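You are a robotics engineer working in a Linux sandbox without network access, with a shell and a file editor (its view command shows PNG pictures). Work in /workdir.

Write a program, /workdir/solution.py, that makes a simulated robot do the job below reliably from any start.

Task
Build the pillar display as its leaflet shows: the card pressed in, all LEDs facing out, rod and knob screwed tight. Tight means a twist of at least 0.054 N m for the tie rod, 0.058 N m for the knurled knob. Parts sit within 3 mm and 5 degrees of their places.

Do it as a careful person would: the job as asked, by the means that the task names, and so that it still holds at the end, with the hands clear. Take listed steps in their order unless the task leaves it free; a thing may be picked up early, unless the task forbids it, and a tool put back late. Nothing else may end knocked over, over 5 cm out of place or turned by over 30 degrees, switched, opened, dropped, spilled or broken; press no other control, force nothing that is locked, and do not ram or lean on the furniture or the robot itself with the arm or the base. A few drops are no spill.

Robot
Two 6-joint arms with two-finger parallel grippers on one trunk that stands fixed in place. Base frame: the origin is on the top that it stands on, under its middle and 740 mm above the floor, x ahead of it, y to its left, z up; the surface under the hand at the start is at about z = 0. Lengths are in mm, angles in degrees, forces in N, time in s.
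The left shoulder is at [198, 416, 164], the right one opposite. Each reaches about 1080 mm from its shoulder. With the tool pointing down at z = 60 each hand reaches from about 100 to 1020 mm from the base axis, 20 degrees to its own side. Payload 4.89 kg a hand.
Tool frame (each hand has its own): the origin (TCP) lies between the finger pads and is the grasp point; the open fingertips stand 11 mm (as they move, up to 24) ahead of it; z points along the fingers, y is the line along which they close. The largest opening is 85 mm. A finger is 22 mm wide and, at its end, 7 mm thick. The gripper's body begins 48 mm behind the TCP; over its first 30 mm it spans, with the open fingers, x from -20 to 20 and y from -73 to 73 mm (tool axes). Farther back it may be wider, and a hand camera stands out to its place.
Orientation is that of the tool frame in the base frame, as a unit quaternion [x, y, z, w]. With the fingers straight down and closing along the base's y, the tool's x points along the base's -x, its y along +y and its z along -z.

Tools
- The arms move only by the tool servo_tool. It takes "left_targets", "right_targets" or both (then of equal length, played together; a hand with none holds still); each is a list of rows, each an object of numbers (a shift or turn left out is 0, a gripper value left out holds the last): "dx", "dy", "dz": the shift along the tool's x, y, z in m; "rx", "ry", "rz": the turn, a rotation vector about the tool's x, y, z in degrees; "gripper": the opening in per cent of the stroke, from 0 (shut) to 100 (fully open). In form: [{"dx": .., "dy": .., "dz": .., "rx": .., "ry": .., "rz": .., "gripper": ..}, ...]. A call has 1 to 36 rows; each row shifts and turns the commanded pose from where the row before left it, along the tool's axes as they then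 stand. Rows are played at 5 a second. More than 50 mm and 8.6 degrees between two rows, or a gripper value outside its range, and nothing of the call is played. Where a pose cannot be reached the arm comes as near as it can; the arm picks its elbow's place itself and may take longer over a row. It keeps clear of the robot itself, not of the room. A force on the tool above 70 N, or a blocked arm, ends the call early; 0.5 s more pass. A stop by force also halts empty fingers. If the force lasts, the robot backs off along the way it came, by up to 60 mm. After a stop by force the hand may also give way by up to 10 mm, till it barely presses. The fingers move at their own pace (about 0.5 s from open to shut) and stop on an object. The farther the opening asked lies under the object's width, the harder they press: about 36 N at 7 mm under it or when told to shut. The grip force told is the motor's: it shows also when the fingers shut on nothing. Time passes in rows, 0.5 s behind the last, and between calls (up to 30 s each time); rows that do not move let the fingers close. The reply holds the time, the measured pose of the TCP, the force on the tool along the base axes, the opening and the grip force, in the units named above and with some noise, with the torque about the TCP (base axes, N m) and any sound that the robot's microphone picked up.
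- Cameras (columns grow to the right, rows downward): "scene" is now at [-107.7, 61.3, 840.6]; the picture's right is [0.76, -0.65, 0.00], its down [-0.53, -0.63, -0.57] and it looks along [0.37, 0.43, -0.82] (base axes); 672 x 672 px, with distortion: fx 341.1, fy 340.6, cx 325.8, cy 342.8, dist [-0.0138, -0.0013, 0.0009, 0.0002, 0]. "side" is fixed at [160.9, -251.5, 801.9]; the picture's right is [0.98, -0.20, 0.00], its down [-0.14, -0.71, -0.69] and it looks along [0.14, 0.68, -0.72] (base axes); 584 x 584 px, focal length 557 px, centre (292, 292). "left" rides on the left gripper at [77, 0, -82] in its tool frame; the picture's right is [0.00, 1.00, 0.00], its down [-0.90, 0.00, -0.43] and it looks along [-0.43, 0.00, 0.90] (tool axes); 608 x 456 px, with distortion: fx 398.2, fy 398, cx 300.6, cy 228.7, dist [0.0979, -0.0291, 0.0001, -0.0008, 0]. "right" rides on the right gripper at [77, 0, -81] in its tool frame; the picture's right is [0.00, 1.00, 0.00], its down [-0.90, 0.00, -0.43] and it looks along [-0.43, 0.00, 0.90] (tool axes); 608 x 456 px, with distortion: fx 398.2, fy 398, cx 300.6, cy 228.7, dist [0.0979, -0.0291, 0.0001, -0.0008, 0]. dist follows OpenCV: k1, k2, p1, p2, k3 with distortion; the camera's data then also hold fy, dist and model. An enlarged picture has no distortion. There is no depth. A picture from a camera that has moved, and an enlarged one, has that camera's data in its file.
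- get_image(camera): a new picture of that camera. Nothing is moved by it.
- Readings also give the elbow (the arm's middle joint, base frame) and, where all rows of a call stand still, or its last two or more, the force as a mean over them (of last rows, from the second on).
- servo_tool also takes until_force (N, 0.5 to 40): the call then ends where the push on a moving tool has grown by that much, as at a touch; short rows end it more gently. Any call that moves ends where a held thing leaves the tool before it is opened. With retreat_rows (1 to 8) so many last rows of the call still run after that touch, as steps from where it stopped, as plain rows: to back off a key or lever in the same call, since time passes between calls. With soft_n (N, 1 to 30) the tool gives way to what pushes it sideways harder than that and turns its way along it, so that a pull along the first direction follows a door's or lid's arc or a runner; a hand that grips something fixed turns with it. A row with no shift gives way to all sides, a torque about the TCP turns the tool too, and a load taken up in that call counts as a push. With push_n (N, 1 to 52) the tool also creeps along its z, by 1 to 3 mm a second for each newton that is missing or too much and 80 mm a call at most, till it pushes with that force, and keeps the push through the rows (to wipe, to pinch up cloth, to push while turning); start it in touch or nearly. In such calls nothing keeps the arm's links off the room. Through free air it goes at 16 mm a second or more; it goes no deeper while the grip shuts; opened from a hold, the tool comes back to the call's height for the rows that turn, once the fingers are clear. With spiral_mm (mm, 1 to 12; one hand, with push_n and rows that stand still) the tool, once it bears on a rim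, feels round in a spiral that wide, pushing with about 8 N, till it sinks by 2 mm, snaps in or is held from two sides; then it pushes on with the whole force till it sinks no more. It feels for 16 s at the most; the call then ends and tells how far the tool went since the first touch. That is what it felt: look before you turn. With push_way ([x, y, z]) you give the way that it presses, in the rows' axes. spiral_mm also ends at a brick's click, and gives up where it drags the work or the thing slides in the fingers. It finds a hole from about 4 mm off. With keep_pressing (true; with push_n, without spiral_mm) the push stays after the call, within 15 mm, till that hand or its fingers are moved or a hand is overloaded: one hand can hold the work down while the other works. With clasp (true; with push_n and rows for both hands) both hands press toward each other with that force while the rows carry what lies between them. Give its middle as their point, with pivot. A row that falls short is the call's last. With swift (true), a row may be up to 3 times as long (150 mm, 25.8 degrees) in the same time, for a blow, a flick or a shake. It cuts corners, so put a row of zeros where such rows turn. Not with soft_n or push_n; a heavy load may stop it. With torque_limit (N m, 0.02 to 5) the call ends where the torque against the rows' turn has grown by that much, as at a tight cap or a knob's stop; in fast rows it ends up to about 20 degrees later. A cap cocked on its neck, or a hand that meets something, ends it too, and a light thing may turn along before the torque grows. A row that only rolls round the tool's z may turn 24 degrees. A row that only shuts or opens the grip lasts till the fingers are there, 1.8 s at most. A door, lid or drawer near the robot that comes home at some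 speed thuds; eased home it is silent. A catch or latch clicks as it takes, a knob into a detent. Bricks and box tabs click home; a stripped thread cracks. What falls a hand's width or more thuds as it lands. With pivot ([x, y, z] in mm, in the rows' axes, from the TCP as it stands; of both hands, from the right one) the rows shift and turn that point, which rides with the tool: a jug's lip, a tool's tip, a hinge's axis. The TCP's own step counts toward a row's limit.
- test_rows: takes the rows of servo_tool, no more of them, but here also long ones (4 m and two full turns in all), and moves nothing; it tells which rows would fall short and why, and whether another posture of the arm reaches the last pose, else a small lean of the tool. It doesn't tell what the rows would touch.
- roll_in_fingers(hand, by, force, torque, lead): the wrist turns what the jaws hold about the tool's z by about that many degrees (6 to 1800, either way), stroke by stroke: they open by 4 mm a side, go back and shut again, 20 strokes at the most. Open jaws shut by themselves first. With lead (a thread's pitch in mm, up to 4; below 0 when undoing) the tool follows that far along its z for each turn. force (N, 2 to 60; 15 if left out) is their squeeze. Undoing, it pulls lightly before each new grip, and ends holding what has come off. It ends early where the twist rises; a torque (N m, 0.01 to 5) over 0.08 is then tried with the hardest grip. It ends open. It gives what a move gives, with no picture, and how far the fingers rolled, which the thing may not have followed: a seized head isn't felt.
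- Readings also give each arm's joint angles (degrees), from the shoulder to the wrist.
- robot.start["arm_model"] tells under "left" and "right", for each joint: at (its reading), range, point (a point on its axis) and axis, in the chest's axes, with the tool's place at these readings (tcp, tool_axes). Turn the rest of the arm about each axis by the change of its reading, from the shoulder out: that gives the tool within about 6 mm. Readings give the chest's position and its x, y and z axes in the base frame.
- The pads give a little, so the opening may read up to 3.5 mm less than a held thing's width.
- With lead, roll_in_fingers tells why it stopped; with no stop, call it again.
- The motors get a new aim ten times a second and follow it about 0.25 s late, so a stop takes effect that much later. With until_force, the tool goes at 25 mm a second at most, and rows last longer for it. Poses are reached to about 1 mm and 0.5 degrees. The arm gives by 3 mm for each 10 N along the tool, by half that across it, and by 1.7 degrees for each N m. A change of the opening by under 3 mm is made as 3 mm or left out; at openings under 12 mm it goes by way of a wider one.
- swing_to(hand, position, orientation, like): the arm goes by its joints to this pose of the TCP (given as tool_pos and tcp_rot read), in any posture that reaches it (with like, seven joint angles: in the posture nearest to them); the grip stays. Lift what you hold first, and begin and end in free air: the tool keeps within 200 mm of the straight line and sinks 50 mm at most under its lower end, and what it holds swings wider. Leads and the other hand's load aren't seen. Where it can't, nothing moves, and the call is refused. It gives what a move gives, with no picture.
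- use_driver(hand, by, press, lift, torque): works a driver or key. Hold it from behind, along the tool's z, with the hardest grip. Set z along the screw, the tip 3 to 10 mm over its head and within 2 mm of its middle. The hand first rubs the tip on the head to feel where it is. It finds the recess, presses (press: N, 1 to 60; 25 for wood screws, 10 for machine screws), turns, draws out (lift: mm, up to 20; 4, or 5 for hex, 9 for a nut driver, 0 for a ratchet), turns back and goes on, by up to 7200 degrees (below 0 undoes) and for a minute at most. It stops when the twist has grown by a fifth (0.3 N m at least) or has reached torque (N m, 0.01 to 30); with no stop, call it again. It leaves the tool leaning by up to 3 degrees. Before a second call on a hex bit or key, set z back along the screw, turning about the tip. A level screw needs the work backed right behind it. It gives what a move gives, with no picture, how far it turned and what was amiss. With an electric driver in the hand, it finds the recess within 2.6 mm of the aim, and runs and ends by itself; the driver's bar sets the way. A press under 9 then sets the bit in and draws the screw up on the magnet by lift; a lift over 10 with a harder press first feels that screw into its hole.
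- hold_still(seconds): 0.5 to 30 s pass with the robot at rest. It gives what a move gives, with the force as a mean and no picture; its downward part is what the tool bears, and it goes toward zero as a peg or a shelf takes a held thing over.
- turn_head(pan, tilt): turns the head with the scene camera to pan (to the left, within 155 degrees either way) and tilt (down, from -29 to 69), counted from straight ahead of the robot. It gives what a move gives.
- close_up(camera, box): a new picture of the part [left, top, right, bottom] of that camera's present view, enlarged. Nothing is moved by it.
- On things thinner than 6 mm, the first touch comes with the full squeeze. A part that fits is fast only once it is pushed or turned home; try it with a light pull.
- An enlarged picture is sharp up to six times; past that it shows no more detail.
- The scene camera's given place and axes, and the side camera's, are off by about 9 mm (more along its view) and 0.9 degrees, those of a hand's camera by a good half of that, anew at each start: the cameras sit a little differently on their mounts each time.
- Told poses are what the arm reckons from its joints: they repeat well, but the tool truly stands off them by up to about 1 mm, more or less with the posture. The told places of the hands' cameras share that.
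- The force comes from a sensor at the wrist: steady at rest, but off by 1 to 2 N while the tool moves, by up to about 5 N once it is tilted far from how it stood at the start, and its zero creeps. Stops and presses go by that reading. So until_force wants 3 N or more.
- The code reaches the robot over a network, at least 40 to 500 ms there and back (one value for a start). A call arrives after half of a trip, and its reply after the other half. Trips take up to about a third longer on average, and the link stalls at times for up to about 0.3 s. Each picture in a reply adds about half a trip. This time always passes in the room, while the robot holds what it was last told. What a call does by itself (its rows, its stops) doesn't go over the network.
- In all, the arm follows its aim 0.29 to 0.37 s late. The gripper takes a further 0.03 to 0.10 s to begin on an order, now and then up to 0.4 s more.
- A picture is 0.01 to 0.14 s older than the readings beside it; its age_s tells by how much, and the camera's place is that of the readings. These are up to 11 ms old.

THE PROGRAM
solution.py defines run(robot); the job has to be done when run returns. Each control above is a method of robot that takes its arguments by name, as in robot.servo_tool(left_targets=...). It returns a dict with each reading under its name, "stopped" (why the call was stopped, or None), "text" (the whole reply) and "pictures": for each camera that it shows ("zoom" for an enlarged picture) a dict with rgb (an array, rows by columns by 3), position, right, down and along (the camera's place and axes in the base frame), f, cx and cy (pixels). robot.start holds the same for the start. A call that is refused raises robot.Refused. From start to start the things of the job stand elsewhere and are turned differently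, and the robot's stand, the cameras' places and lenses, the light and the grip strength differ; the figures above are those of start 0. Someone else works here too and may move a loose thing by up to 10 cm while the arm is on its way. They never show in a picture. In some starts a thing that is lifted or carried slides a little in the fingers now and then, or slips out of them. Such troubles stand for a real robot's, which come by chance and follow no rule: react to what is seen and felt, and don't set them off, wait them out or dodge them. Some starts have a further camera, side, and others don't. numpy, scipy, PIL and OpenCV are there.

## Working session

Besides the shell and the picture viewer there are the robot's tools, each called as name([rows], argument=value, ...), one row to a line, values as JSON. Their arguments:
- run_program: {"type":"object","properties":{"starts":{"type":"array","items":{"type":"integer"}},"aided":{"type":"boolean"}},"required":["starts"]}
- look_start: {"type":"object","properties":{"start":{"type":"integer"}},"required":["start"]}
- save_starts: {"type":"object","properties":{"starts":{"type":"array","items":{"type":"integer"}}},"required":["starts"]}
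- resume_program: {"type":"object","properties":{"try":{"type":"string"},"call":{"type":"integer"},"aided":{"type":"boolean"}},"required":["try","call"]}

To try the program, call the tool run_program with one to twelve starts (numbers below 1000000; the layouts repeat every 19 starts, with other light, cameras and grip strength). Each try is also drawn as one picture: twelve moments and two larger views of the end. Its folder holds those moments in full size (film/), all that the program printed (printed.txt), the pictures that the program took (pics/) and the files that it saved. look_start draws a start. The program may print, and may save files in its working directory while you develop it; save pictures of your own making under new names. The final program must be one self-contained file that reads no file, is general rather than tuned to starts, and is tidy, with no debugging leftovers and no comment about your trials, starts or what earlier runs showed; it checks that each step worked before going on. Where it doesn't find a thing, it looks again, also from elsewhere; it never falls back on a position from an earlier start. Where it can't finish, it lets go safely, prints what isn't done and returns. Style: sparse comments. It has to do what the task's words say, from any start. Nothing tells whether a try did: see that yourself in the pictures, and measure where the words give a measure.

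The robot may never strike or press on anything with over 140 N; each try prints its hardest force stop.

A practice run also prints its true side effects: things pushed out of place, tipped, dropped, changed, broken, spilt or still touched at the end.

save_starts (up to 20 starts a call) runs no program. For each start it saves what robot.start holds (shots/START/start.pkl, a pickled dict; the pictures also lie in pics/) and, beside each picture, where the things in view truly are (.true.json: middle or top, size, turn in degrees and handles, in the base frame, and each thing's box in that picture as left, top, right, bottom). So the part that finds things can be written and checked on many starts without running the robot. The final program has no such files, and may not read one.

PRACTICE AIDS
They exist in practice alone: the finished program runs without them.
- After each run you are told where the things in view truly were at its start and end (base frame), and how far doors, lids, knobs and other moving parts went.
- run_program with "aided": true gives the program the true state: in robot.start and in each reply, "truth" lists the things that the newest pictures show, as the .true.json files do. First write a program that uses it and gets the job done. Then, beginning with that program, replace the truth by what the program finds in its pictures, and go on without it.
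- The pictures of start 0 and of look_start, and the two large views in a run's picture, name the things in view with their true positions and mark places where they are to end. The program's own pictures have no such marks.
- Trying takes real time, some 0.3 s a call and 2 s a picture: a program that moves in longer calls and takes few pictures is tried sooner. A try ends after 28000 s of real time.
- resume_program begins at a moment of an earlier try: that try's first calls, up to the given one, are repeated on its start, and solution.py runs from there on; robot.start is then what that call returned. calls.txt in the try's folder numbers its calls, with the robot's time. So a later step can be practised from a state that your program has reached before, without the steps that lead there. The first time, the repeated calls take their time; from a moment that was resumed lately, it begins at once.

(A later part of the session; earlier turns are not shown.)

run_program(starts=[58,64,68,71,73,78,79,80,81], aided=true)

```text
start 58: the program ran to its end; ended at 3668 s after 1561 calls; force stops 0; side effects: none; picture: runs/040_start58/film.png
truly, at the start (base frame, mm): pillar base middle [257.0, -7.0, 21.0], turned -76.0 degrees; corner post middle [175.0, 256.0, 75.0], turned -71.0 degrees; corner post middle [194.0, 205.0, 75.0], turned -71.0 degrees; corner post middle [236.0, 278.0, 75.0], turned -71.0 degrees; corner post middle [254.0, 226.0, 75.0], turned -71.0 degrees; narrow led module middle [242.0, -229.0, 64.0], turned -88.0 degrees; narrow led module middle [296.0, -227.0, 64.0], turned -88.0 degrees; narrow led module middle [350.0, -225.0, 64.0], turned -88.0 degrees; narrow led module middle [404.0, -223.0, 64.0], turned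 -88.0 degrees; pillar cap middle [208.0, -375.0, 13.0], turned -81.0 degrees; player card middle [273.0, 174.0, 34.0], turned -71.0 degrees; tie rod middle [209.0, 154.0, 83.0], turned -71.0 degrees; knurled knob middle [120.0, -109.0, 9.0], turned 37.0 degrees; pillar leaflet middle [562.0, 93.0, 133.0], turned -87.0 degrees; carrying handle middle [421.0, -570.0, 26.0], turned -90.0 degrees; side lock middle [359.0, -538.0, 16.0], turned -90.0 degrees
truly, at the end (base frame, mm): pillar base middle [258.0, -8.0, 21.0], turned -76.0 degrees; corner post middle [303.0, -35.0, 85.0], turned -166.0 degrees; corner post middle [285.0, 38.0, 85.0], turned -168.0 degrees; corner post middle [230.0, -53.0, 85.0], turned -166.0 degrees; corner post middle [212.0, 20.0, 85.0], turned -76.0 degrees; narrow led module middle [267.0, -45.0, 94.0], turned 13.0 degrees; narrow led module middle [249.0, 29.0, 94.0], turned -167.0 degrees; narrow led module middle [221.0, -16.0, 94.0], turned -76.0 degrees; narrow led module middle [294.0, 1.0, 94.0], turned 104.0 degrees; pillar cap middle [208.0, -356.0, 13.0], turned -74.0 degrees; player card middle [274.0, -4.0, 65.0], turned -76.0 degrees; tie rod middle [258.0, -8.0, 105.0], turned -73.0 degrees; knurled knob middle [120.0, -109.0, 9.0], turned 37.0 degrees; magnet foot middle [208.0, -514.0, 18.0], turned -90.0 degrees; magnet foot middle [262.0, -514.0, 18.0], turned -90.0 degrees; module holder middle [323.0, -226.0, 14.0], turned -88.0 degrees
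Trying again: the cap has slid in the fingers.
Trying again: the cap has slid in the fingers.
Trying again: the cap has slid in the fingers.
Trying again: the cap has slid in the fingers.
Trying again: the cap has slid in the fingers.
Trying again: the cap has slid in the fingers.
Trying again: the cap has slid in the fingers.
Trying again: the cap has slid in the fingers.
Trying again: the cap has slid in the fingers.
Trying again: the cap has slid in the fingers.
Trying again: the cap has slid in the fingers.
Trying again: the cap has slid in the fingers.
Trying again: the cap does not go in.
Trying again: the cap has slid in the fingers.
Trying again: the cap has slid in the fingers.
Trying again: the cap has slid in the fingers.
Trying again: the cap has slid in the fingers.
Trying again: the cap has slid in the fingers.
Trying again: the cap has slid in the fingers.
Trying again: the cap has slid in the fingers.
Trying again: the cap has slid in the fingers.
Trying again: the cap has slid in the fingers.
Trying again: the cap has slid in the fingers.
Trying again: the cap has slid in the fingers.
Trying again: the cap has slid in the fingers.
Trying again: the cap has slid in the fingers.
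Trying again: the cap has slid in the fingers.
Trying again: the cap has slid in the fingers.
Trying again: the cap has slid in the fingers.
Trying again: the cap has slid in the fingers.
Trying again: the cap has slid in the fingers.
Trying again: the cap has slid in the fingers.
Trying again: the cap has slid in the fingers.
Trying again: the cap has slid in the fingers.
Trying again: the cap has slid in the fingers.
Trying again: the cap has slid in the fingers.
Trying again: the cap has slid in the fingers.
Trying again: the cap has slid in the fingers.
Trying again: the cap has slid in the fingers.
Trying again: the cap has slid in the fingers.
Trying again: the cap has slid in the fingers.
Trying again: the cap has slid in the fingers.
Trying again: the cap has slid in the fingers.
Trying again: the cap has slid in the fingers.
Trying again: the cap has slid in the fingers.
Trying again: the cap has slid in the fingers.
Trying again: the cap has slid in the fingers.
Trying again: the cap has slid in the fingers.
Trying again: the cap has slid in the fingers.
Trying again: the cap has slid in the fingers.
Trying again: the cap has slid in the fingers.
Stopped: too many attempts have failed. Not done: cap, knob

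start 64: the program ran to its end; ended at 1137 s after 338 calls; force stops 0; side effects: none; picture: runs/040_start64/film.png
truly, at the start (base frame, mm): pillar base middle [418.0, -95.0, 21.0], turned 78.0 degrees; corner post middle [290.0, 220.0, 75.0], turned -76.0 degrees; corner post middle [303.0, 167.0, 75.0], turned -76.0 degrees; corner post middle [352.0, 236.0, 75.0], turned -76.0 degrees; corner post middle [366.0, 182.0, 75.0], turned -76.0 degrees; narrow led module middle [219.0, -266.0, 64.0], turned -82.0 degrees; narrow led module middle [273.0, -258.0, 64.0], turned -82.0 degrees; narrow led module middle [326.0, -250.0, 64.0], turned -82.0 degrees; narrow led module middle [380.0, -242.0, 64.0], turned -82.0 degrees; pillar cap middle [261.0, -435.0, 13.0], turned 17.0 degrees; player card middle [379.0, 129.0, 34.0], turned -76.0 degrees; tie rod middle [313.0, 115.0, 83.0], turned -76.0 degrees; knurled knob middle [181.0, -73.0, 9.0], turned 85.0 degrees; pillar leaflet middle [620.0, -73.0, 133.0], turned -90.0 degrees; side lock middle [409.0, -588.0, 16.0], turned -90.0 degrees; carrying handle middle [471.0, -620.0, 26.0], turned -90.0 degrees
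truly, at the end (base frame, mm): pillar base middle [418.0, -95.0, 21.0], turned 78.0 degrees; corner post middle [446.0, -140.0, 85.0], turned -102.0 degrees; corner post middle [373.0, -124.0, 85.0], turned -103.0 degrees; corner post middle [463.0, -67.0, 85.0], turned -102.0 degrees; corner post middle [390.0, -50.0, 85.0], turned -11.0 degrees; narrow led module middle [410.0, -132.0, 94.0], turned -12.0 degrees; narrow led module middle [455.0, -103.0, 94.0], turned 77.0 degrees; narrow led module middle [426.0, -58.0, 94.0], turned 167.0 degrees; narrow led module middle [381.0, -87.0, 94.0], turned -102.0 degrees; pillar cap middle [418.0, -95.0, 161.0], turned -12.0 degrees; player card middle [401.0, -91.0, 65.0], turned 78.0 degrees; tie rod middle [418.0, -95.0, 105.0], turned -101.0 degrees; knurled knob middle [418.0, -95.0, 183.0], turned 46.0 degrees; pillar leaflet middle [620.0, -73.0, 133.0], turned -90.0 degrees; module holder middle [300.0, -254.0, 14.0], turned -82.0 degrees; post holder middle [335.0, 175.0, 14.0], turned -76.0 degrees
The pillar display is built.

start 68: the program ran to its end; ended at 1166 s after 354 calls; force stops 0; side effects: none; picture: runs/040_start68/film.png
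truly, at the start (base frame, mm): pillar base middle [299.0, 527.0, 21.0], turned 90.0 degrees; corner post middle [291.0, 751.0, 75.0], turned -93.0 degrees; corner post middle [288.0, 696.0, 75.0], turned -93.0 degrees; corner post middle [355.0, 748.0, 75.0], turned -93.0 degrees; corner post middle [352.0, 693.0, 75.0], turned -93.0 degrees; narrow led module middle [232.0, 382.0, 64.0], turned -98.0 degrees; narrow led module middle [285.0, 374.0, 64.0], turned -98.0 degrees; narrow led module middle [339.0, 367.0, 64.0], turned -98.0 degrees; narrow led module middle [392.0, 359.0, 64.0], turned -98.0 degrees; pillar cap middle [97.0, 219.0, 13.0], turned -119.0 degrees; player card middle [349.0, 638.0, 34.0], turned -93.0 degrees; tie rod middle [282.0, 643.0, 83.0], turned -93.0 degrees; knurled knob middle [405.0, 491.0, 9.0], turned -46.0 degrees; pillar leaflet middle [575.0, 575.0, 133.0], turned -90.0 degrees; carrying handle middle [421.0, -20.0, 26.0], turned -90.0 degrees; side lock middle [359.0, 12.0, 16.0], turned -90.0 degrees
truly, at the end (base frame, mm): pillar base middle [299.0, 527.0, 21.0], turned 90.0 degrees; corner post middle [336.0, 489.0, 85.0], turned 179.0 degrees; corner post middle [336.0, 564.0, 85.0], turned -90.0 degrees; corner post middle [261.0, 489.0, 85.0], turned 180.0 degrees; corner post middle [261.0, 564.0, 85.0], turned -90.0 degrees; narrow led module middle [337.0, 527.0, 94.0], turned 90.0 degrees; narrow led module middle [299.0, 565.0, 94.0], turned 180.0 degrees; narrow led module middle [299.0, 489.0, 94.0], turned 1.0 degrees; narrow led module middle [261.0, 527.0, 94.0], turned -90.0 degrees; pillar cap middle [299.0, 527.0, 161.0], turned 0.0 degrees; player card middle [282.0, 527.0, 65.0], turned 90.0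 degrees; tie rod middle [299.0, 527.0, 105.0], turned -129.0 degrees; knurled knob middle [299.0, 527.0, 183.0], turned -77.0 degrees; module holder middle [311.0, 370.0, 14.0], turned -97.0 degrees; post holder middle [321.0, 695.0, 14.0], turned -93.0 degrees; pillar leaflet middle [575.0, 575.0, 133.0], turned -90.0 degrees
Trying again: no place to look from.
Trying again: no place to look from.
Trying again: no place to look from.
Trying again: no place to look from.
The pillar display is built.

start 71: the program ran to its end; ended at 1427 s after 442 calls; force stops 0; side effects: none; picture: runs/040_start71/film.png
truly, at the start (base frame, mm): pillar base middle [218.0, 65.0, 21.0], turned -93.0 degrees; corner post middle [197.0, 319.0, 75.0], turned -77.0 degrees; corner post middle [209.0, 266.0, 75.0], turned -77.0 degrees; corner post middle [259.0, 334.0, 75.0], turned -77.0 degrees; corner post middle [271.0, 280.0, 75.0], turned -77.0 degrees; narrow led module middle [132.0, -146.0, 64.0], turned -64.0 degrees; narrow led module middle [181.0, -122.0, 64.0], turned -64.0 degrees; narrow led module middle [229.0, -98.0, 64.0], turned -64.0 degrees; narrow led module middle [278.0, -74.0, 64.0], turned -64.0 degrees; pillar cap middle [174.0, -307.0, 13.0], turned 175.0 degrees; player card middle [284.0, 227.0, 34.0], turned -77.0 degrees; tie rod middle [218.0, 213.0, 83.0], turned -77.0 degrees; knurled knob middle [364.0, -294.0, 9.0], turned 134.0 degrees; pillar leaflet middle [475.0, 24.0, 133.0], turned -97.0 degrees; carrying handle middle [421.0, -470.0, 26.0], turned -90.0 degrees; side lock middle [359.0, -438.0, 16.0], turned -90.0 degrees
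truly, at the end (base frame, mm): pillar base middle [218.0, 65.0, 21.0], turned -93.0 degrees; corner post middle [258.0, 101.0, 85.0], turned -3.0 degrees; corner post middle [179.0, 29.0, 85.0], turned -93.0 degrees; corner post middle [254.0, 26.0, 85.0], turned -93.0 degrees; corner post middle [182.0, 104.0, 85.0], turned -93.0 degrees; narrow led module middle [216.0, 27.0, 94.0], turned -3.0 degrees; narrow led module middle [180.0, 66.0, 94.0], turned -92.0 degrees; narrow led module middle [256.0, 63.0, 94.0], turned 86.0 degrees; narrow led module middle [221.0, 103.0, 94.0], turned 178.0 degrees; pillar cap middle [218.0, 65.0, 161.0], turned 177.0 degrees; player card middle [235.0, 64.0, 65.0], turned -93.0 degrees; tie rod middle [218.0, 65.0, 105.0], turned -84.0 degrees; knurled knob middle [309.0, -331.0, 9.0], turned 144.0 degrees; pillar leaflet middle [475.0, 24.0, 133.0], turned -97.0 degrees; post holder middle [241.0, 273.0, 14.0], turned -77.0 degrees; module holder middle [205.0, -110.0, 14.0], turned -64.0 degrees
Trying again: the left camera could not be set up.
Trying again: the left camera could not be set up.
Trying again: the cap has slid in the fingers.
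Trying again: the left arm has no free path.
Trying again: the left arm has no free path.
Trying again: the knob is not where it was seen.
Trying again: no arm can bring the knob to the base.
Trying again: no arm can bring the knob to the base.
Trying again: no arm can bring the knob to the base.
Trying again: no arm can bring the knob to the base.
Trying again: no arm can bring the knob to the base.
Stopped: no arm can bring the knob to the base. Not done: knob

start 73: the program ran to its end; ended at 1080 s after 342 calls; force stops 0; side effects: none; picture: runs/040_start73/film.png
truly, at the start (base frame, mm): pillar base middle [252.0, -52.0, 21.0], turned 79.0 degrees; corner post middle [307.0, 201.0, 75.0], turned -130.0 degrees; corner post middle [272.0, 159.0, 75.0], turned -130.0 degrees; corner post middle [356.0, 160.0, 75.0], turned -130.0 degrees; corner post middle [321.0, 118.0, 75.0], turned -130.0 degrees; narrow led module middle [206.0, -206.0, 64.0], turned -104.0 degrees; narrow led module middle [259.0, -219.0, 64.0], turned -104.0 degrees; narrow led module middle [311.0, -232.0, 64.0], turned -104.0 degrees; narrow led module middle [364.0, -245.0, 64.0], turned -104.0 degrees; pillar cap middle [414.0, -379.0, 13.0], turned -179.0 degrees; player card middle [286.0, 76.0, 34.0], turned -130.0 degrees; tie rod middle [235.0, 120.0, 83.0], turned -130.0 degrees; knurled knob middle [371.0, -75.0, 9.0], turned -19.0 degrees; pillar leaflet middle [536.0, 0.0, 133.0], turned -89.0 degrees; carrying handle middle [421.0, -570.0, 26.0], turned -90.0 degrees; side lock middle [359.0, -538.0, 16.0], turned -90.0 degrees
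truly, at the end (base frame, mm): pillar base middle [252.0, -52.0, 21.0], turned 79.0 degrees; corner post middle [208.0, -82.0, 85.0], turned -101.0 degrees; corner post middle [222.0, -9.0, 85.0], turned -102.0 degrees; corner post middle [282.0, -96.0, 85.0], turned -101.0 degrees; corner post middle [296.0, -23.0, 85.0], turned -101.0 degrees; narrow led module middle [215.0, -45.0, 94.0], turned -101.0 degrees; narrow led module middle [259.0, -16.0, 94.0], turned 169.0 degrees; narrow led module middle [289.0, -60.0, 94.0], turned 80.0 degrees; narrow led module middle [245.0, -89.0, 94.0], turned -11.0 degrees; pillar cap middle [252.0, -52.0, 161.0], turned -102.0 degrees; player card middle [235.0, -49.0, 65.0], turned 78.0 degrees; tie rod middle [252.0, -52.0, 105.0], turned -145.0 degrees; knurled knob middle [252.0, -52.0, 183.0], turned -56.0 degrees; module holder middle [285.0, -226.0, 14.0], turned -104.0 degrees; post holder middle [296.0, 139.0, 14.0], turned -130.0 degrees; pillar leaflet middle [536.0, 0.0, 133.0], turned -89.0 degrees
The pillar display is built.

start 78: the program did not end by itself; ended at 1068 s after 379 calls; force stops 0; side effects: none; picture: runs/040_start78/film.png
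truly, at the start (base frame, mm): pillar base middle [356.0, -71.0, 21.0], turned 153.0 degrees; corner post middle [326.0, 226.0, 75.0], turned -102.0 degrees; corner post middle [315.0, 172.0, 75.0], turned -102.0 degrees; corner post middle [389.0, 212.0, 75.0], turned -102.0 degrees; corner post middle [378.0, 158.0, 75.0], turned -102.0 degrees; narrow led module middle [310.0, -230.0, 64.0], turned -99.0 degrees; narrow led module middle [363.0, -239.0, 64.0], turned -99.0 degrees; narrow led module middle [416.0, -248.0, 64.0], turned -99.0 degrees; narrow led module middle [470.0, -256.0, 64.0], turned -99.0 degrees; pillar cap middle [489.0, -412.0, 13.0], turned 26.0 degrees; player card middle [367.0, 105.0, 34.0], turned -102.0 degrees; tie rod middle [301.0, 120.0, 83.0], turned -102.0 degrees; knurled knob middle [169.0, -167.0, 9.0], turned -170.0 degrees; pillar leaflet middle [627.0, -54.0, 133.0], turned -90.0 degrees; carrying handle middle [471.0, -620.0, 26.0], turned -90.0 degrees; lock holder middle [435.0, -620.0, 7.0], turned -90.0 degrees
truly, at the end (base frame, mm): pillar base middle [356.0, -71.0, 21.0], turned 153.0 degrees; corner post middle [339.0, -21.0, 85.0], turned -27.0 degrees; corner post middle [406.0, -54.0, 85.0], turned -27.0 degrees; corner post middle [305.0, -87.0, 85.0], turned -117.0 degrees; corner post middle [372.0, -121.0, 85.0], turned -27.0 degrees; narrow led module middle [389.0, -87.0, 94.0], turned 63.0 degrees; narrow led module middle [322.0, -54.0, 94.0], turned -117.0 degrees; narrow led module middle [373.0, -38.0, 94.0], turned 153.0 degrees; narrow led module middle [338.0, -104.0, 94.0], turned -27.0 degrees; pillar cap middle [356.0, -70.0, 161.0], turned 64.0 degrees; player card middle [349.0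, -87.0, 65.0], turned 153.0 degrees; tie rod middle [356.0, -71.0, 105.0], turned -68.0 degrees; knurled knob middle [194.0, -104.0, 9.0], turned -111.0 degrees; module holder middle [390.0, -243.0, 14.0], turned -99.0 degrees; pillar leaflet middle [627.0, -54.0, 133.0], turned -90.0 degrees; post holder middle [346.0, 165.0, 14.0], turned -102.0 degrees
Trying again: no place to look from.
Trying again: no place to look from.
Trying again: no place to look from.
Trying again: no place to look from.
Trying again: no place to look from.
Trying again: no place to look from.
Trying again: no place to look from.
Trying again: the knob left the fingers.

start 79: the program did not end by itself; ended at 142 s after 49 calls; force stops 0; side effects: none; picture: runs/040_start79/film.png
truly, at the start (base frame, mm): pillar base middle [235.0, 230.0, 21.0], turned 69.0 degrees; corner post middle [395.0, 384.0, 75.0], turned -92.0 degrees; corner post middle [393.0, 329.0, 75.0], turned -92.0 degrees; corner post middle [459.0, 382.0, 75.0], turned -92.0 degrees; corner post middle [457.0, 327.0, 75.0], turned -92.0 degrees; narrow led module middle [299.0, -5.0, 64.0], turned -84.0 degrees; narrow led module middle [353.0, 1.0, 64.0], turned -84.0 degrees; narrow led module middle [407.0, 7.0, 64.0], turned -84.0 degrees; narrow led module middle [461.0, 12.0, 64.0], turned -84.0 degrees; pillar cap middle [157.0, -116.0, 13.0], turned 13.0 degrees; player card middle [456.0, 272.0, 34.0], turned -92.0 degrees; tie rod middle [388.0, 276.0, 83.0], turned -92.0 degrees; knurled knob middle [361.0, -285.0, 9.0], turned 105.0 degrees; post holder middle [425.0, 328.0, 14.0], turned -92.0 degrees; pillar leaflet middle [611.0, 151.0, 133.0], turned -89.0 degrees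; module holder middle [380.0, 4.0, 14.0], turned -84.0 degrees
truly, at the end (base frame, mm): pillar base middle [235.0, 230.0, 21.0], turned 69.0 degrees; corner post middle [395.0, 384.0, 75.0], turned -92.0 degrees; corner post middle [393.0, 329.0, 75.0], turned -92.0 degrees; corner post middle [459.0, 382.0, 75.0], turned -92.0 degrees; corner post middle [457.0, 327.0, 75.0], turned -92.0 degrees; narrow led module middle [299.0, -5.0, 64.0], turned -84.0 degrees; narrow led module middle [353.0, 1.0, 64.0], turned -84.0 degrees; narrow led module middle [407.0, 7.0, 64.0], turned -84.0 degrees; narrow led module middle [461.0, 12.0, 64.0], turned -84.0 degrees; pillar cap middle [157.0, -116.0, 13.0], turned 13.0 degrees; player card middle [456.0, 272.0, 34.0], turned -92.0 degrees; tie rod middle [388.0, 276.0, 83.0], turned -92.0 degrees; knurled knob middle [361.0, -285.0, 9.0], turned 105.0 degrees; post holder middle [425.0, 328.0, 14.0], turned -92.0 degrees; module holder middle [380.0, 4.0, 14.0], turned -84.0 degrees; pillar leaflet middle [611.0, 151.0, 133.0], turned -89.0 degrees

start 80: the program did not end by itself; ended at 230 s after 77 calls; force stops 0; side effects: none; picture: runs/040_start80/film.png
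truly, at the start (base frame, mm): pillar base middle [349.0, 54.0, 21.0], turned -154.0 degrees; corner post middle [224.0, 328.0, 75.0], turned -91.0 degrees; corner post middle [223.0, 273.0, 75.0], turned -91.0 degrees; corner post middle [288.0, 327.0, 75.0], turned -91.0 degrees; corner post middle [287.0, 272.0, 75.0], turned -91.0 degrees; narrow led module middle [237.0, -103.0, 64.0], turned -92.0 degrees; narrow led module middle [291.0, -105.0, 64.0], turned -92.0 degrees; narrow led module middle [345.0, -107.0, 64.0], turned -92.0 degrees; narrow led module middle [399.0, -108.0, 64.0], turned -92.0 degrees; pillar cap middle [135.0, -257.0, 13.0], turned 144.0 degrees; player card middle [286.0, 217.0, 34.0], turned -91.0 degrees; tie rod middle [219.0, 220.0, 83.0], turned -91.0 degrees; knurled knob middle [178.0, -4.0, 9.0], turned -139.0 degrees; pillar leaflet middle [570.0, 154.0, 133.0], turned -88.0 degrees; module holder middle [318.0, -106.0, 14.0], turned -92.0 degrees; post holder middle [255.0, 273.0, 14.0], turned -91.0 degrees
truly, at the end (base frame, mm): pillar base middle [349.0, 54.0, 21.0], turned -154.0 degrees; corner post middle [224.0, 328.0, 75.0], turned -91.0 degrees; corner post middle [223.0, 273.0, 75.0], turned -91.0 degrees; corner post middle [288.0, 327.0, 75.0], turned -91.0 degrees; corner post middle [287.0, 272.0, 75.0], turned -91.0 degrees; narrow led module middle [237.0, -103.0, 64.0], turned -92.0 degrees; narrow led module middle [291.0, -105.0, 64.0], turned -92.0 degrees; narrow led module middle [345.0, -107.0, 64.0], turned -92.0 degrees; narrow led module middle [399.0, -108.0, 64.0], turned -92.0 degrees; pillar cap middle [135.0, -257.0, 13.0], turned 144.0 degrees; player card middle [286.0, 217.0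, 34.0], turned -91.0 degrees; tie rod middle [219.0, 220.0, 83.0], turned -91.0 degrees; knurled knob middle [178.0, -4.0, 9.0], turned -139.0 degrees; pillar leaflet middle [570.0, 154.0, 133.0], turned -88.0 degrees; post holder middle [255.0, 273.0, 14.0], turned -91.0 degrees; module holder middle [318.0, -106.0, 14.0], turned -92.0 degrees
Trying again: the left camera could not be set up.
Trying again: the left camera could not be set up.

start 81: the program ran to its end; ended at 1195 s after 383 calls; force stops 0; side effects: none; picture: runs/040_start81/film.png
truly, at the start (base frame, mm): pillar base middle [338.0, -77.0, 21.0], turned 38.0 degrees; corner post middle [351.0, 220.0, 75.0], turned -102.0 degrees; corner post middle [340.0, 166.0, 75.0], turned -102.0 degrees; corner post middle [414.0, 206.0, 75.0], turned -102.0 degrees; corner post middle [402.0, 153.0, 75.0], turned -102.0 degrees; narrow led module middle [289.0, -250.0, 64.0], turned -90.0 degrees; narrow led module middle [343.0, -251.0, 64.0], turned -90.0 degrees; narrow led module middle [397.0, -251.0, 64.0], turned -90.0 degrees; narrow led module middle [451.0, -251.0, 64.0], turned -90.0 degrees; pillar cap middle [207.0, -405.0, 13.0], turned -78.0 degrees; player card middle [391.0, 99.0, 34.0], turned -102.0 degrees; tie rod middle [325.0, 115.0, 83.0], turned -102.0 degrees; knurled knob middle [444.0, -373.0, 9.0], turned 128.0 degrees; pillar leaflet middle [620.0, -38.0, 133.0], turned -92.0 degrees; carrying handle middle [471.0, -620.0, 26.0], turned -90.0 degrees; side lock middle [409.0, -588.0, 16.0], turned -90.0 degrees
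truly, at the end (base frame, mm): pillar base middle [338.0, -77.0, 21.0], turned 38.0 degrees; corner post middle [285.0, -71.0, 85.0], turned -142.0 degrees; corner post middle [344.0, -25.0, 85.0], turned -143.0 degrees; corner post middle [332.0, -130.0, 85.0], turned -142.0 degrees; corner post middle [390.0, -84.0, 85.0], turned -142.0 degrees; narrow led module middle [361.0, -107.0, 94.0], turned 38.0 degrees; narrow led module middle [315.0, -47.0, 94.0], turned -142.0 degrees; narrow led module middle [367.0, -54.0, 94.0], turned 128.0 degrees; narrow led module middle [308.0, -100.0, 94.0], turned -52.0 degrees; pillar cap middle [338.0, -78.0, 161.0], turned -52.0 degrees; tie rod middle [338.0, -77.0, 105.0], turned -92.0 degrees; knurled knob middle [338.0, -77.0, 183.0], turned 139.0 degrees; module holder middle [370.0, -251.0, 14.0], turned -90.0 degrees; pillar leaflet middle [620.0, -38.0, 133.0], turned -92.0 degrees; post holder middle [371.0, 159.0, 14.0], turned -102.0 degrees
Trying again: the post has slid in the fingers.
Trying again: the post has slid in the fingers.
The pillar display is built.
```

```bash
cd /workdir; for s in 78 79 80; do echo "== $s"; ls runs/040_start$s; tail -15 runs/040_start$s/printed.txt | cut -c1-200; tail -6 runs/040_start$s/log.txt | cut -c1-200; tail -3 runs/040_start$s/calls.txt | cut -c1-200; done
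```

```text
== 78
calls.txt
dbg
errs.txt
film
film.png
log.txt
pics
printed.txt
solution.py
trace.txt
Trying again: no place to look from.
Trying again: no place to look from.
Trying again: no place to look from.
Trying again: no place to look from.
Trying again: no place to look from.
Trying again: no place to look from.
Trying again: no place to look from.
Trying again: the knob left the fingers.
1024 orient knob 0 0.55 0.55
1029 pin knob 0.00 [-0.6  -0.5   0.52  0.69 -0.11  0.  ] TRUE [-0.5  0.7 -0. ] tilt 0 n=140 s=0.56 [-0.6  -0.5   0.52  0.69 -0.11  0.  ] #116
1036 seize knob False 28.1 [-0.02 -0.24 -0.41 -0.12 -0.08 -0.08] [-0.94  0.07  2.43]
1038 hand knob 1 [ 0.01 -0.01 -0.29  0.    0.    0.  ] TRUE [-0.3 -0.1  0.1] tilt 0 n=101 s=0.00 [0. 0. 0. 0. 0. 0.] #117
1042 dropped knob [ 219.76 -133.63  221.83]
1045 trouble the knob left the fingers
377 1064.2 s close_up
378 1067.2 s servo_tool
379 1067.4 s close_up
== 79
calls.txt
dbg
errs.txt
film
film.png
log.txt
pics
printed.txt
solution.py
trace.txt
107 locate cap [200 150] 0.00 #9
111 locate cap [480 400] 0.00 #10
116 locate cap [ 480 -100] 0.00 #11
120 locate cap [200 400] 0.00 #12
134 locate cap [ 200 -100] 1.25 #13
134 leaflet [617. 147. -90.]
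47 134.6 s close_up
48 142.0 s servo_tool
49 142.2 s close_up
== 80
calls.txt
dbg
errs.txt
film
film.png
log.txt
pics
printed.txt
solution.py
trace.txt
Trying again: the left camera could not be set up.
Trying again: the left camera could not be set up.
204 locate base [410. 124.] 0.64 #22
209 locate base [270. -16.] 1.06 #23
209 trouble the left camera could not be set up
217 cal base n=209 s=0.34 [-15.42  -0.11   1.03   0.58   1.1   -0.14] #24
221 cal base n=187 s=0.84 [-2.17 -0.55 15.27 -0.06 -0.36 -0.04] #25
225 cal base n=196 s=0.38 [3.29 6.14 5.01 2.04 0.03 0.07] #26
75 225.5 s close_up
76 229.0 s servo_tool
77 229.4 s close_up
```

```bash
cd /workdir && python3 dev/chk.py 040 | awk 'BEGIN{n=0} /^==/{n=0} {n++; if (n<34 || /^rolls/) print}'
```

```text
== 040_start58
66 survey 10 [690. 590. -1420.] base 1.32 holder 0.52 rack 1.26 cap 0.00 knob 1.19
125 eye right 4 [-1.35 1.13 -8.22 0.29 0.07 -0. 1.3 0.44 -0.03 0.24] 0.33
879 hand cap 1 [13.1 -0.5 1.0 0.0 -35.7 0.2] TRUE [-0.1 -0.3 1.5] tilt 36 #89
886 hand cap 2 [13.1 -0.6 1.1 -0.0 -35.8 0.3] TRUE [-0.4 -0.6 1.1] tilt 36 #90
886 trouble the cap has slid in the fingers
936 hand cap 1 [12.0 -0.6 0.4 0.1 -32.4 0.4 ] TRUE [0.6 0.2 1.5] tilt 33 #97
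943 hand cap 2 [12.0 -0.5 0.4 0.0 -32.4 0.4] TRUE [0.3 0.3 1.8] tilt 33 #98
943 trouble the cap has slid in the fingers
993 hand cap 1 [11.5 -0.4 0.5 0.2 -29.8 0.5] TRUE [0.4 -0.2 1.6] tilt 30 #105
999 hand cap 2 [11.5 -0.4 0.4 0.3 -29.8 0.5] TRUE [0.1 0.4 1.4] tilt 30 #106
999 trouble the cap has slid in the fingers
1049 hand cap 1 [9.8 -0.5 0.1 0.5 -25.6 0.5] TRUE [0.2 0.6 1.7] tilt 26 #113
1056 hand cap 2 [9.8 -0.5 0.1 0.5 -25.7 0.5 ] TRUE [-0.1 -0.6 0.9] tilt 26 #114
1056 trouble the cap has slid in the fingers
1104 hand cap 1 [10.8 -0.4 0.5 0.5 -27.6 0.3] TRUE [-0.5 -0.2 1.3] tilt 28 #121
1112 hand cap 2 [10.7 -0.5 0.5 0.4 -27.7 0.3] TRUE [-0.5 -0.4 1.6] tilt 28 #122
1112 trouble the cap has slid in the fingers
1161 hand cap 1 [10.1 -0.6 0.5 0.3 -26.5 0.6] TRUE [-0.3 -0.5 2.1] tilt 27 #129
1168 hand cap 2 [10.1 -0.6 0.5 0.4 -26.5 0.6] TRUE [-0.1 0. 0.9] tilt 27 #130
1168 trouble the cap has slid in the fingers
1219 hand cap 1 [9.0 -0.5 0.5 0.6 -23.6 0.3] TRUE [-0.6 -0.4 1.1] tilt 24 #137
1223 hand cap 2 [9.0 -0.4 0.4 0.5 -23.5 0.4] TRUE [-0.6 -0.4 1.6] tilt 24 #138
1223 trouble the cap has slid in the fingers
1270 hand cap 1 [8.8 -0.3 0. -0.9 -22.9 0.9] TRUE [0.2 -0.3 1.5] tilt 23 #145
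1278 hand cap 2 [8.8 -0.3 -0.0 -1.0 -22.8 0.9] TRUE [-0.9 0. 1.3] tilt 23 #146
1278 trouble the cap has slid in the fingers
1327 hand cap 1 [8.7 -0.0 -0.0 -0.5 -23.1 0.7] TRUE [0.2 -0.5 1.5] tilt 23 #153
1334 hand cap 2 [8.7 -0.4 -0.1 0.8 -23.2 0.5] TRUE [-0.3 0.4 1.7] tilt 23 #154
1334 trouble the cap has slid in the fingers
1380 hand cap 1 [8.2 -0.4 0.0 -0.7 -21.2 1. ] TRUE [-0.2 0.2 0.7] tilt 21 #161
1384 hand cap 2 [8.2 -0.3 0.1 -0.8 -21.2 1.0] TRUE [-0.2 0. 1.1] tilt 21 #162
1384 trouble the cap has slid in the fingers
rolls [900, 900, 196, 0] locates 5 hops 16 end 3663 seated cap TRUE [-1.3 -0.1  0.8] ti
== 040_start64
69 survey 10 [740. 500. -1484.] base 1.23 holder 1.19 rack 0.51 cap 1.32 knob 1.18
487 hand post 2 [-0. 0.1 -3.5 0.0 -0. 0. ] TRUE [-0.4 -0.4 0. ] tilt 0 #33
692 hand module 2 [-1.9 -0.0 -5.2 0. 0.8 -0. ] TRUE [0. 0.1 -0.3] tilt 1 #64
762 over module [1.6 0. ] [-0.6 0.6 129.1 0.2 0.1 0.2]
rolls [900, 900, 192, 1, 900, 900, 215, 1] locates 1 hops 4 end 1131 roll the twist at the wrist rose to
== 040_start68
103 room [44.56 -6.25] [0. 0.]
132 slide rack [44.56 -6.25] [46.5 -4.6]
804 slide rack [-46.5 4.6] [-48.4 5.7]
810 hand module 2 [0.7 0.0 -0.0 0. -0.5 -0. ] TRUE [1.4 0.7 0.2] tilt 0 #80
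892 look knob n=132 s=0.54 #92
907 trouble no place to look from
907 trouble no place to look from
907 trouble no place to look from
907 trouble no place to look from
rolls [890, 900, 202, 1, 890, 900, 233, 1] locates 0 hops 0 end 1160 roll the twist at the wrist rose to
== 040_start71
63 survey 10 [690. 657. -1350.] base 0.41 holder 0.42 rack 0.41 cap 0.00 knob 1.14
308 trouble the left camera could not be set up
352 trouble the left camera could not be set up
437 hand card 2 [-0.9 -0.0 -2.4 -0. 1.3 0. ] TRUE [-0.4 -0.3 -0.9] tilt 1 #52
762 hand post 2 [0.9 0.0 -2.7 -0. -0.3 -0. ] TRUE [-0.7 0.1 -0.8] tilt 1 #72
854 hand post 2 [0. 0.0 -1.6 -0.0 0. 0. ] TRUE [0.4 0.3 -1.5] tilt 0 #87
1115 hand cap 1 [2.0 -0.0 -0.3 -0.8 -6.0 0.8] TRUE [0.1 0.2 -1.1] tilt 7 #124
1117 hand cap 2 [10.2 0.0 -0.3 -0.8 -28.4 0.7 ] TRUE [-1. 0.1 -1.5] tilt 29 #125
1117 trouble the cap has slid in the fingers
1179 trouble the left arm has no free path
1179 trouble the left arm has no free path
1186 hand cap 1 [-8.7 2.4 -1.6 4.7 20.7 -3.0] TRUE [-0.4 -0.2 -0.1] tilt 21 #126
1190 hand cap 2 [-8.6 2.4 -1.7 4.7 20.5 -3.0] TRUE [-0.4 0. -0.2] tilt 21 #127
1255 look knob n=139 s=0.54 #136
1260 pin knob 0.0 [-0.6 0.5 0.0 -0.0 -0.0 0. ] TRUE [-54.2 -36.3 0.5] tilt 0 n=142 s=0.0 #137
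1260 trouble the knob is not where it was seen
1285 far knob [364. -295.] 0.32 0.29 0.26 #138
1318 near knob 0.28 TRUE [3.4 -0.4 2.2] tilt 0 #139
1357 far knob [218. 65.] 0.33 0.31 0.29 #140
1394 near knob 0.37 TRUE [20.3 613.8 -23.9] tilt 0 #141
1394 found knob None True 0 [507.6 250.3 15.2 65.0 -93.7 -76.8] TRUE [614.1 -9.4 -23.9] tilt 0
1394 trouble no arm can bring the knob to the base
1394 trouble no arm can bring the knob to the base
1394 trouble no arm can bring the knob to the base
1394 trouble no arm can bring the knob to the base
1394 trouble no arm can bring the knob to the base
rolls [900, 900, 199, 0] locates 29 hops 0 end 1394 room [0. 0.] [0. 0.]
== 040_start73
63 survey 10 [700. 550. -1480.] base 1.24 holder 1.12 rack 0.69 cap 1.32 knob 1.16
188 pull -0.1 0.4600000000000001
191 over card [1.8 0. ] [0.3 1.0 8.2 0.3 -0.3 -0.1 ]
199 pull -0.23 0.45000000000000007
rolls [890, 900, 199, 0, 890, 900, 224, 0] locates 7 hops 2 end 1074 roll the twist at the wrist rose to
== 040_start78
41 survey 7 [740. 410. -1480.] base 0.55 holder 0.55 rack 1.37 cap 1.11 knob 0.69
261 hand rod 1 [3.0 -3.1 -3.6 -1.6 -1.6 -0. ] TRUE [-0.5 1. -14.1] tilt 3 #32
264 hand rod 2 [2.9 -3.0 -3.6 -1.5 -1.5 0. ] TRUE [-0.7 1.3 -14.5] tilt 3 #33
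264 trouble no place to look from
275 hand rod 2 [-4.3 4.3 -14.6 2.1 2.1 -0. ] TRUE [0.8 -0.9 0.5] tilt 3 #36
475 trouble no place to look from
475 trouble no place to look from
475 trouble no place to look from
475 trouble no place to look from
506 trouble no place to look from
548 far post [236. -71.] 0.66 0.66 0.63 #43
575 near post 0.73 TRUE [-0.5 -0.4 0.6] tilt 0 #44
575 found post None True 20 [234.9 -71.2 -0.0 0.1 0.0 44.8] TRUE [-0.5 -0.4 0.6] tilt 0
590 pin2 post 0.7 [-0.0 0.0 0.2 -0.0 0.0 -0.0] TRUE [-0.5 -0.4 0.6] tilt 0 n=139 s=0.9 #45
610 hand post 2 [0.2 -0. -1.6 -0. -0.0 -0. ] TRUE [-0.8 0.6 0.2] tilt 0 #49
654 trouble no place to look from
668 hand post 2 [-0.3 0. -1.7 0. 0.0 -0. ] TRUE [-0.4 -0.4 -0.3] tilt 0 #57
718 hand post 2 [0.0 -0. -2.3 -0. 0.0 -0. ] TRUE [0. -0.1 -0.4] tilt 0 #65
858 hand module 2 [3.0 -0.0 -6.2 -0. -1.8 -0. ] TRUE [-0.7 0.4 -0.8] tilt 2 #89
1024 look knob n=132 s=0.50 #115
1042 dropped knob [219.76 -133.63 221.83]
1045 trouble the knob left the fingers
rolls [900, 900, 155, 1] locates 16 hops 0 end 1045 trouble the knob left the fingers
== 040_start79
62 survey 10 [740. 710. -1290.] base 0.51 holder 0.99 rack 1.30 cap 0.00 knob 1.03
rolls [] locates 13 hops 0 end 134 leaflet [617. 147. -90.]
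== 040_start80
61 survey 10 [710. 660. -1380.] base 1.10 holder 0.60 rack 1.01 cap 0.00 knob 0.62
169 trouble the left camera could not be set up
209 trouble the left camera could not be set up
rolls [] locates 13 hops 0 end 225 cal base n=196 s=0.38 [3.29 6.14 5.0
== 040_start81
67 survey 10 [740. 480. -1470.] base 0.89 holder 1.11 rack 1.24 cap 0.00 knob 1.18
188 hand card 2 [-2.4 0. -3.5 -0. 3.4 -0. ] TRUE [0.1 0.1 -0.3] tilt 3 #19
458 hand post 2 [0.8 0.0 -17.9 -0. -0.3 -0. ] TRUE [-0.7 0.3 0.1] tilt 0 #30
458 trouble the post has slid in the fingers
635 hand post 1 [5.5 0.0 -15.5 -0. -2.2 0. ] TRUE [-4.4 1.2 -1.6] tilt 0 #58
638 hand post 2 [5.6 0.0 -15.1 -0. -2.1 -0. ] TRUE [-4.6 0.9 -1.7] tilt 0 #59
638 trouble the post has slid in the fingers
647 hand post 2 [-6.1 -0. -0.6 0. 2.2 -0. ] TRUE [-0.8 0.2 -0.9] tilt 2 #62
785 hand module 2 [2.6 0.0 -6.3 -0. -1.5 0. ] TRUE [-1. 0.3 -0.3] tilt 2 #84
796 hand module 2 [2.6 -0. -5.6 -0. -1.5 -0. ] TRUE [-1.5 0.1 -0.4] tilt 2 #87
954 hand cap 2 [0.7 -0.1 -0.2 -0.5 -1.3 0.4] TRUE [0.5 -0.3 0.1] tilt 2 #111
rolls [900, 900, 191, 1, 900, 900, 212, 0] locates 6 hops 0 end 1189 roll the twist at the wrist rose to
```

```bash
cd /workdir && for s in 58 64 68 71 73 78 79 80 81; do echo "$s $(stat -c '%y' runs/040_start$s/solution.py | cut -c12-19) log $(stat -c '%y' runs/040_start$s/log.txt | cut -c12-19) first $(stat -c '%y' runs/040_start$s/dbg/001*.jpg | cut -c12-19) lastdbg $(ls -t runs/040_start$s/dbg | head -1) $(stat -c '%y' runs/040_start$s/dbg/$(ls -t runs/040_start$s/dbg | head -1) | cut -c12-19) $(du -sh runs/040_start$s | cut -f1)"; done; free -m; df -h /workdir /tmp; nproc; cat /sys/fs/cgroup/memory.max /sys/fs/cgroup/memory.peak /sys/fs/cgroup/memory.events 2>/dev/null; dmesg 2>/dev/null | tail -5; ps aux --sort=-rss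 | head -8 | cut -c1-200; cat runs/040_start79/printed.txt
```

```text
58 11:39:20 log 12:46:03 first 11:42:34 lastdbg 488_seated_cap.pkl 12:46:03 616M
64 11:39:10 log 12:04:13 first 11:42:19 lastdbg 095_there_base.pkl 11:58:16 120M
68 11:39:19 log 12:04:13 first 11:42:23 lastdbg 102_there_base.pkl 11:58:51 125M
71 11:39:18 log 12:14:49 first 11:42:38 lastdbg 141_near_knob.pkl 12:05:25 191M
73 11:39:19 log 12:03:19 first 11:42:32 lastdbg 099_there_base.pkl 11:57:49 119M
78 11:39:11 log 12:00:49 first 11:41:28 lastdbg 117_hand_knob.pkl 12:00:44 161M
79 11:39:09 log 11:44:03 first 11:42:27 lastdbg 013_locate_cap.pkl 11:44:02 26M
80 11:39:25 log 11:47:48 first 11:42:43 lastdbg 026_cal_base.pkl 11:47:48 43M
81 11:39:10 log 12:05:11 first 11:42:24 lastdbg 119_there_base.pkl 11:59:19 152M
               total        used        free      shared  buff/cache   available
Mem:            3984         348        3665          13         189        3635
Swap:              0           0           0
Filesystem      Size  Used Avail Use% Mounted on
/dev/vda        252G  7.3G   74G   9% /
/dev/vda        252G  7.3G   74G   9% /
2
USER       PID %CPU %MEM    VSZ   RSS TTY      STAT START   TIME COMMAND
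root         1  0.5  0.3  66400 14428 ?        S<Ll 04:16   3:05 /process_api --firecracker-init --addr 0.0.0.0:2024 --max-ws-buffer-size 32768 --block-local-connections --log-vsock-port 5002 --contro
agent     7124  0.0  0.1   7112  4240 ?        R    12:54   0:00 ps aux --sort=-rss
agent      445  0.0  0.0   6016  3504 ?        Ss   04:16   0:01 bash /dev/fd/3
agent     7126  0.0  0.0   7696  3392 ?        S    12:54   0:00 cut -c1-200
agent     6926  0.0  0.0   6016  3268 ?        S    12:54   0:00 bash /dev/fd/3
agent     7125  0.0  0.0   7696  3248 ?        S    12:54   0:00 head -8
```

```bash
cd /workdir && for s in 78 79 80; do ls -la runs/040_start$s/pics | tail -3; ls -la runs/040_start$s/dbg | tail -3; done; du -sh runs shots pics
```

```text
-rw-r--r-- 1 agent agent 397027 Jan  1  1970 425_zoom.png
-rw-r--r-- 1 agent agent    193 Jan  1  1970 427_zoom.json
-rw-r--r-- 1 agent agent 393398 Jan  1  1970 427_zoom.png
-rw-r--r-- 1 agent agent  836045 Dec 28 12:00 116_pin_knob.pkl
-rw-r--r-- 1 agent agent   46828 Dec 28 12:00 117_hand_knob.jpg
-rw-r--r-- 1 agent agent  836091 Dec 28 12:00 117_hand_knob.pkl
-rw-r--r-- 1 agent agent 368747 Jan  1  1970 063_zoom.png
-rw-r--r-- 1 agent agent    200 Jan  1  1970 066_zoom.json
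-rw-r--r-- 1 agent agent 340077 Jan  1  1970 066_zoom.png
-rw-r--r-- 1 agent agent 835713 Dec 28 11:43 012_locate_cap.pkl
-rw-r--r-- 1 agent agent  45671 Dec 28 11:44 013_locate_cap.jpg
-rw-r--r-- 1 agent agent 835460 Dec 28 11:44 013_locate_cap.pkl
-rw-r--r-- 1 agent agent 404714 Jan  1  1970 097_zoom.png
-rw-r--r-- 1 agent agent    194 Jan  1  1970 100_zoom.json
-rw-r--r-- 1 agent agent 392241 Jan  1  1970 100_zoom.png
-rw-r--r-- 1 agent agent 836044 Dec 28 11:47 025_cal_base.pkl
-rw-r--r-- 1 agent agent  56993 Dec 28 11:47 026_cal_base.jpg
-rw-r--r-- 1 agent agent 836044 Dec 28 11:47 026_cal_base.pkl
5.8G	runs
107M	shots
4.0K	pics
```

```bash
cd /workdir; for s in 71 80; do echo == $s; grep -E "survey|locate|cal |eye|trouble|leaflet" runs/040_start$s/log.txt | cut -c1-130 | head -52; done
```

```text
== 71
63 survey 10 [  690.   657. -1350.] base 0.41 holder 0.42 rack 0.41 cap 0.00 knob 1.14
72 locate holder [ 378. -452.] 0.46 #1
76 locate holder [ 448. -382.] 0.47 #2
80 locate holder [ 308. -522.] 0.62 #3
86 locate holder [ 480 -350] 0.62 #4
92 locate holder [ 480 -600] 0.62 #5
98 locate holder [ 200 -350] 0.62 #6
104 locate holder [ 200 -600] 0.62 #7
113 locate holder [ 480 -100] 0.62 #8
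127 locate holder [ 200 -100] 0.62 #9
130 locate holder [480 150] 0.62 #10
150 locate holder [200 150] 0.97 #11
156 locate base [552. 178.] 0.36 #12
160 locate base [622. 248.] 0.36 #13
166 locate base [482. 108.] 0.41 #14
170 locate base [480 150] 0.42 #15
177 locate base [480 400] 0.55 #16
185 locate base [ 480 -100] 0.55 #17
192 locate base [200 150] 1.18 #18
202 locate rack [ 518. -633.] 0.61 #19
206 locate rack [ 588. -563.] 0.61 #20
214 locate rack [ 448. -703.] 0.61 #21
218 locate rack [ 480 -600] 0.61 #22
225 locate rack [ 480 -350] 0.61 #23
235 locate rack [ 200 -600] 0.74 #24
242 locate rack [ 200 -350] 0.74 #25
249 locate rack [ 480 -100] 0.74 #26
264 locate rack [ 200 -100] 1.17 #27
264 leaflet [481.  21. -96.]
274 cal base n=194 s=0.53 [-1.15  0.9   6.03  0.47 -0.82  0.54] #28
278 cal base n=193 s=0.78 [-3.11 -0.92  9.5  -0.74 -0.29  0.5 ] #29
283 cal base n=189 s=0.40 [-4.34 -3.65  1.76  0.03 -2.14  0.5 ] #30
287 cal base n=191 s=0.76 [-9.04 -3.14  8.29  0.14 -0.31  0.52] #31
292 cal base n=197 s=0.52 [-2.6  -4.86  6.26  1.38 -0.61  0.33] #32
308 locate base [221.  61.] 1.13 #33
308 trouble the left camera could not be set up
325 cal base n=194 s=0.55 [-0.03  0.32  6.15  0.5  -0.95  0.91] #34
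329 cal base n=194 s=0.86 [-1.78 -1.35  9.92 -0.36 -0.36  0.78] #35
333 cal base n=189 s=0.44 [-3.88 -3.51  3.25  0.87 -2.06  1.2 ] #36
337 cal base n=190 s=0.87 [-7.88 -3.66  7.95  0.14 -0.29  0.83] #37
342 cal base n=197 s=0.52 [-1.32 -5.34  6.46  1.41 -0.65  0.66] #38
352 locate base [221.  62.] 1.20 #39
352 trouble the left camera could not be set up
369 cal base n=194 s=0.77 [-1.62  0.14  9.02 -0.18 -0.02  0.66] #40
373 cal base n=193 s=0.88 [-2.28 -1.28  9.74 -0.41 -0.27  0.68] #41
378 cal base n=189 s=0.49 [-8.33 -4.24  6.63 -0.6   1.22  0.6 ] #42
382 cal base n=189 s=0.83 [-8.38 -3.58  8.17  0.2  -0.18  0.7 ] #43
387 cal base n=196 s=0.52 [-1.76 -5.33  6.2   1.33 -0.57  0.53] #44
387 eye left 3 [-4.31 -0.32  9.41  0.17  0.28 -0.05 -3.38 -3.23  0.01  0.75] 0.17
401 leaflet [476.  20. -96.]
1117 trouble the cap has slid in the fingers
1179 trouble the left arm has no free path
== 80
61 survey 10 [  710.   660. -1380.] base 1.10 holder 0.60 rack 1.01 cap 0.00 knob 0.62
70 locate knob [420.   3.] 0.00 #1
74 locate knob [490.  73.] 0.00 #2
79 locate knob [350. -67.] 1.00 #3
92 locate holder [ 200 -100] 0.60 #4
100 locate holder [ 480 -100] 0.60 #5
112 locate holder [200 150] 0.85 #6
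125 locate holder [480 150] 0.85 #7
125 leaflet [572. 142. -88.]
135 cal base n=209 s=0.36 [-15.27  -5.99   4.96   2.26   2.06  -0.52] #8
139 cal base n=186 s=0.89 [-1.56 -7.18 15.1  -0.28 -0.45 -0.22] #9
145 cal base n=199 s=0.39 [ 4.22 -0.93  4.35  1.83 -1.24 -0.15] #10
149 cal base n=191 s=0.36 [-5.99  4.04  1.03  0.23  0.38 -0.1 ] #11
154 cal base n=191 s=0.34 [-5.42  7.95  2.89 -0.23 -2.19 -0.23] #12
159 locate base [343.  49.] 0.65 #13
164 locate base [413. 119.] 0.65 #14
169 locate base [273. -21.] 1.13 #15
169 trouble the left camera could not be set up
177 cal base n=209 s=0.33 [-15.38   0.     0.89   1.1    0.86  -0.11] #16
180 cal base n=186 s=0.87 [-1.94 -0.95 15.32 -0.24 -0.43  0.03] #17
185 cal base n=196 s=0.34 [ 3.95  7.26  3.77 -0.78 -0.59 -0.23] #18
189 cal base n=191 s=0.38 [-6.42  9.61  3.23 -0.22  1.04  0.34] #19
194 cal base n=191 s=0.35 [-6.64 10.48  3.76 -0.63 -0.16  0.11] #20
199 locate base [340.  54.] 0.64 #21
204 locate base [410. 124.] 0.64 #22
209 locate base [270. -16.] 1.06 #23
209 trouble the left camera could not be set up
217 cal base n=209 s=0.34 [-15.42  -0.11   1.03   0.58   1.1   -0.14] #24
221 cal base n=187 s=0.84 [-2.17 -0.55 15.27 -0.06 -0.36 -0.04] #25
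225 cal base n=196 s=0.38 [3.29 6.14 5.01 2.04 0.03 0.07] #26
```

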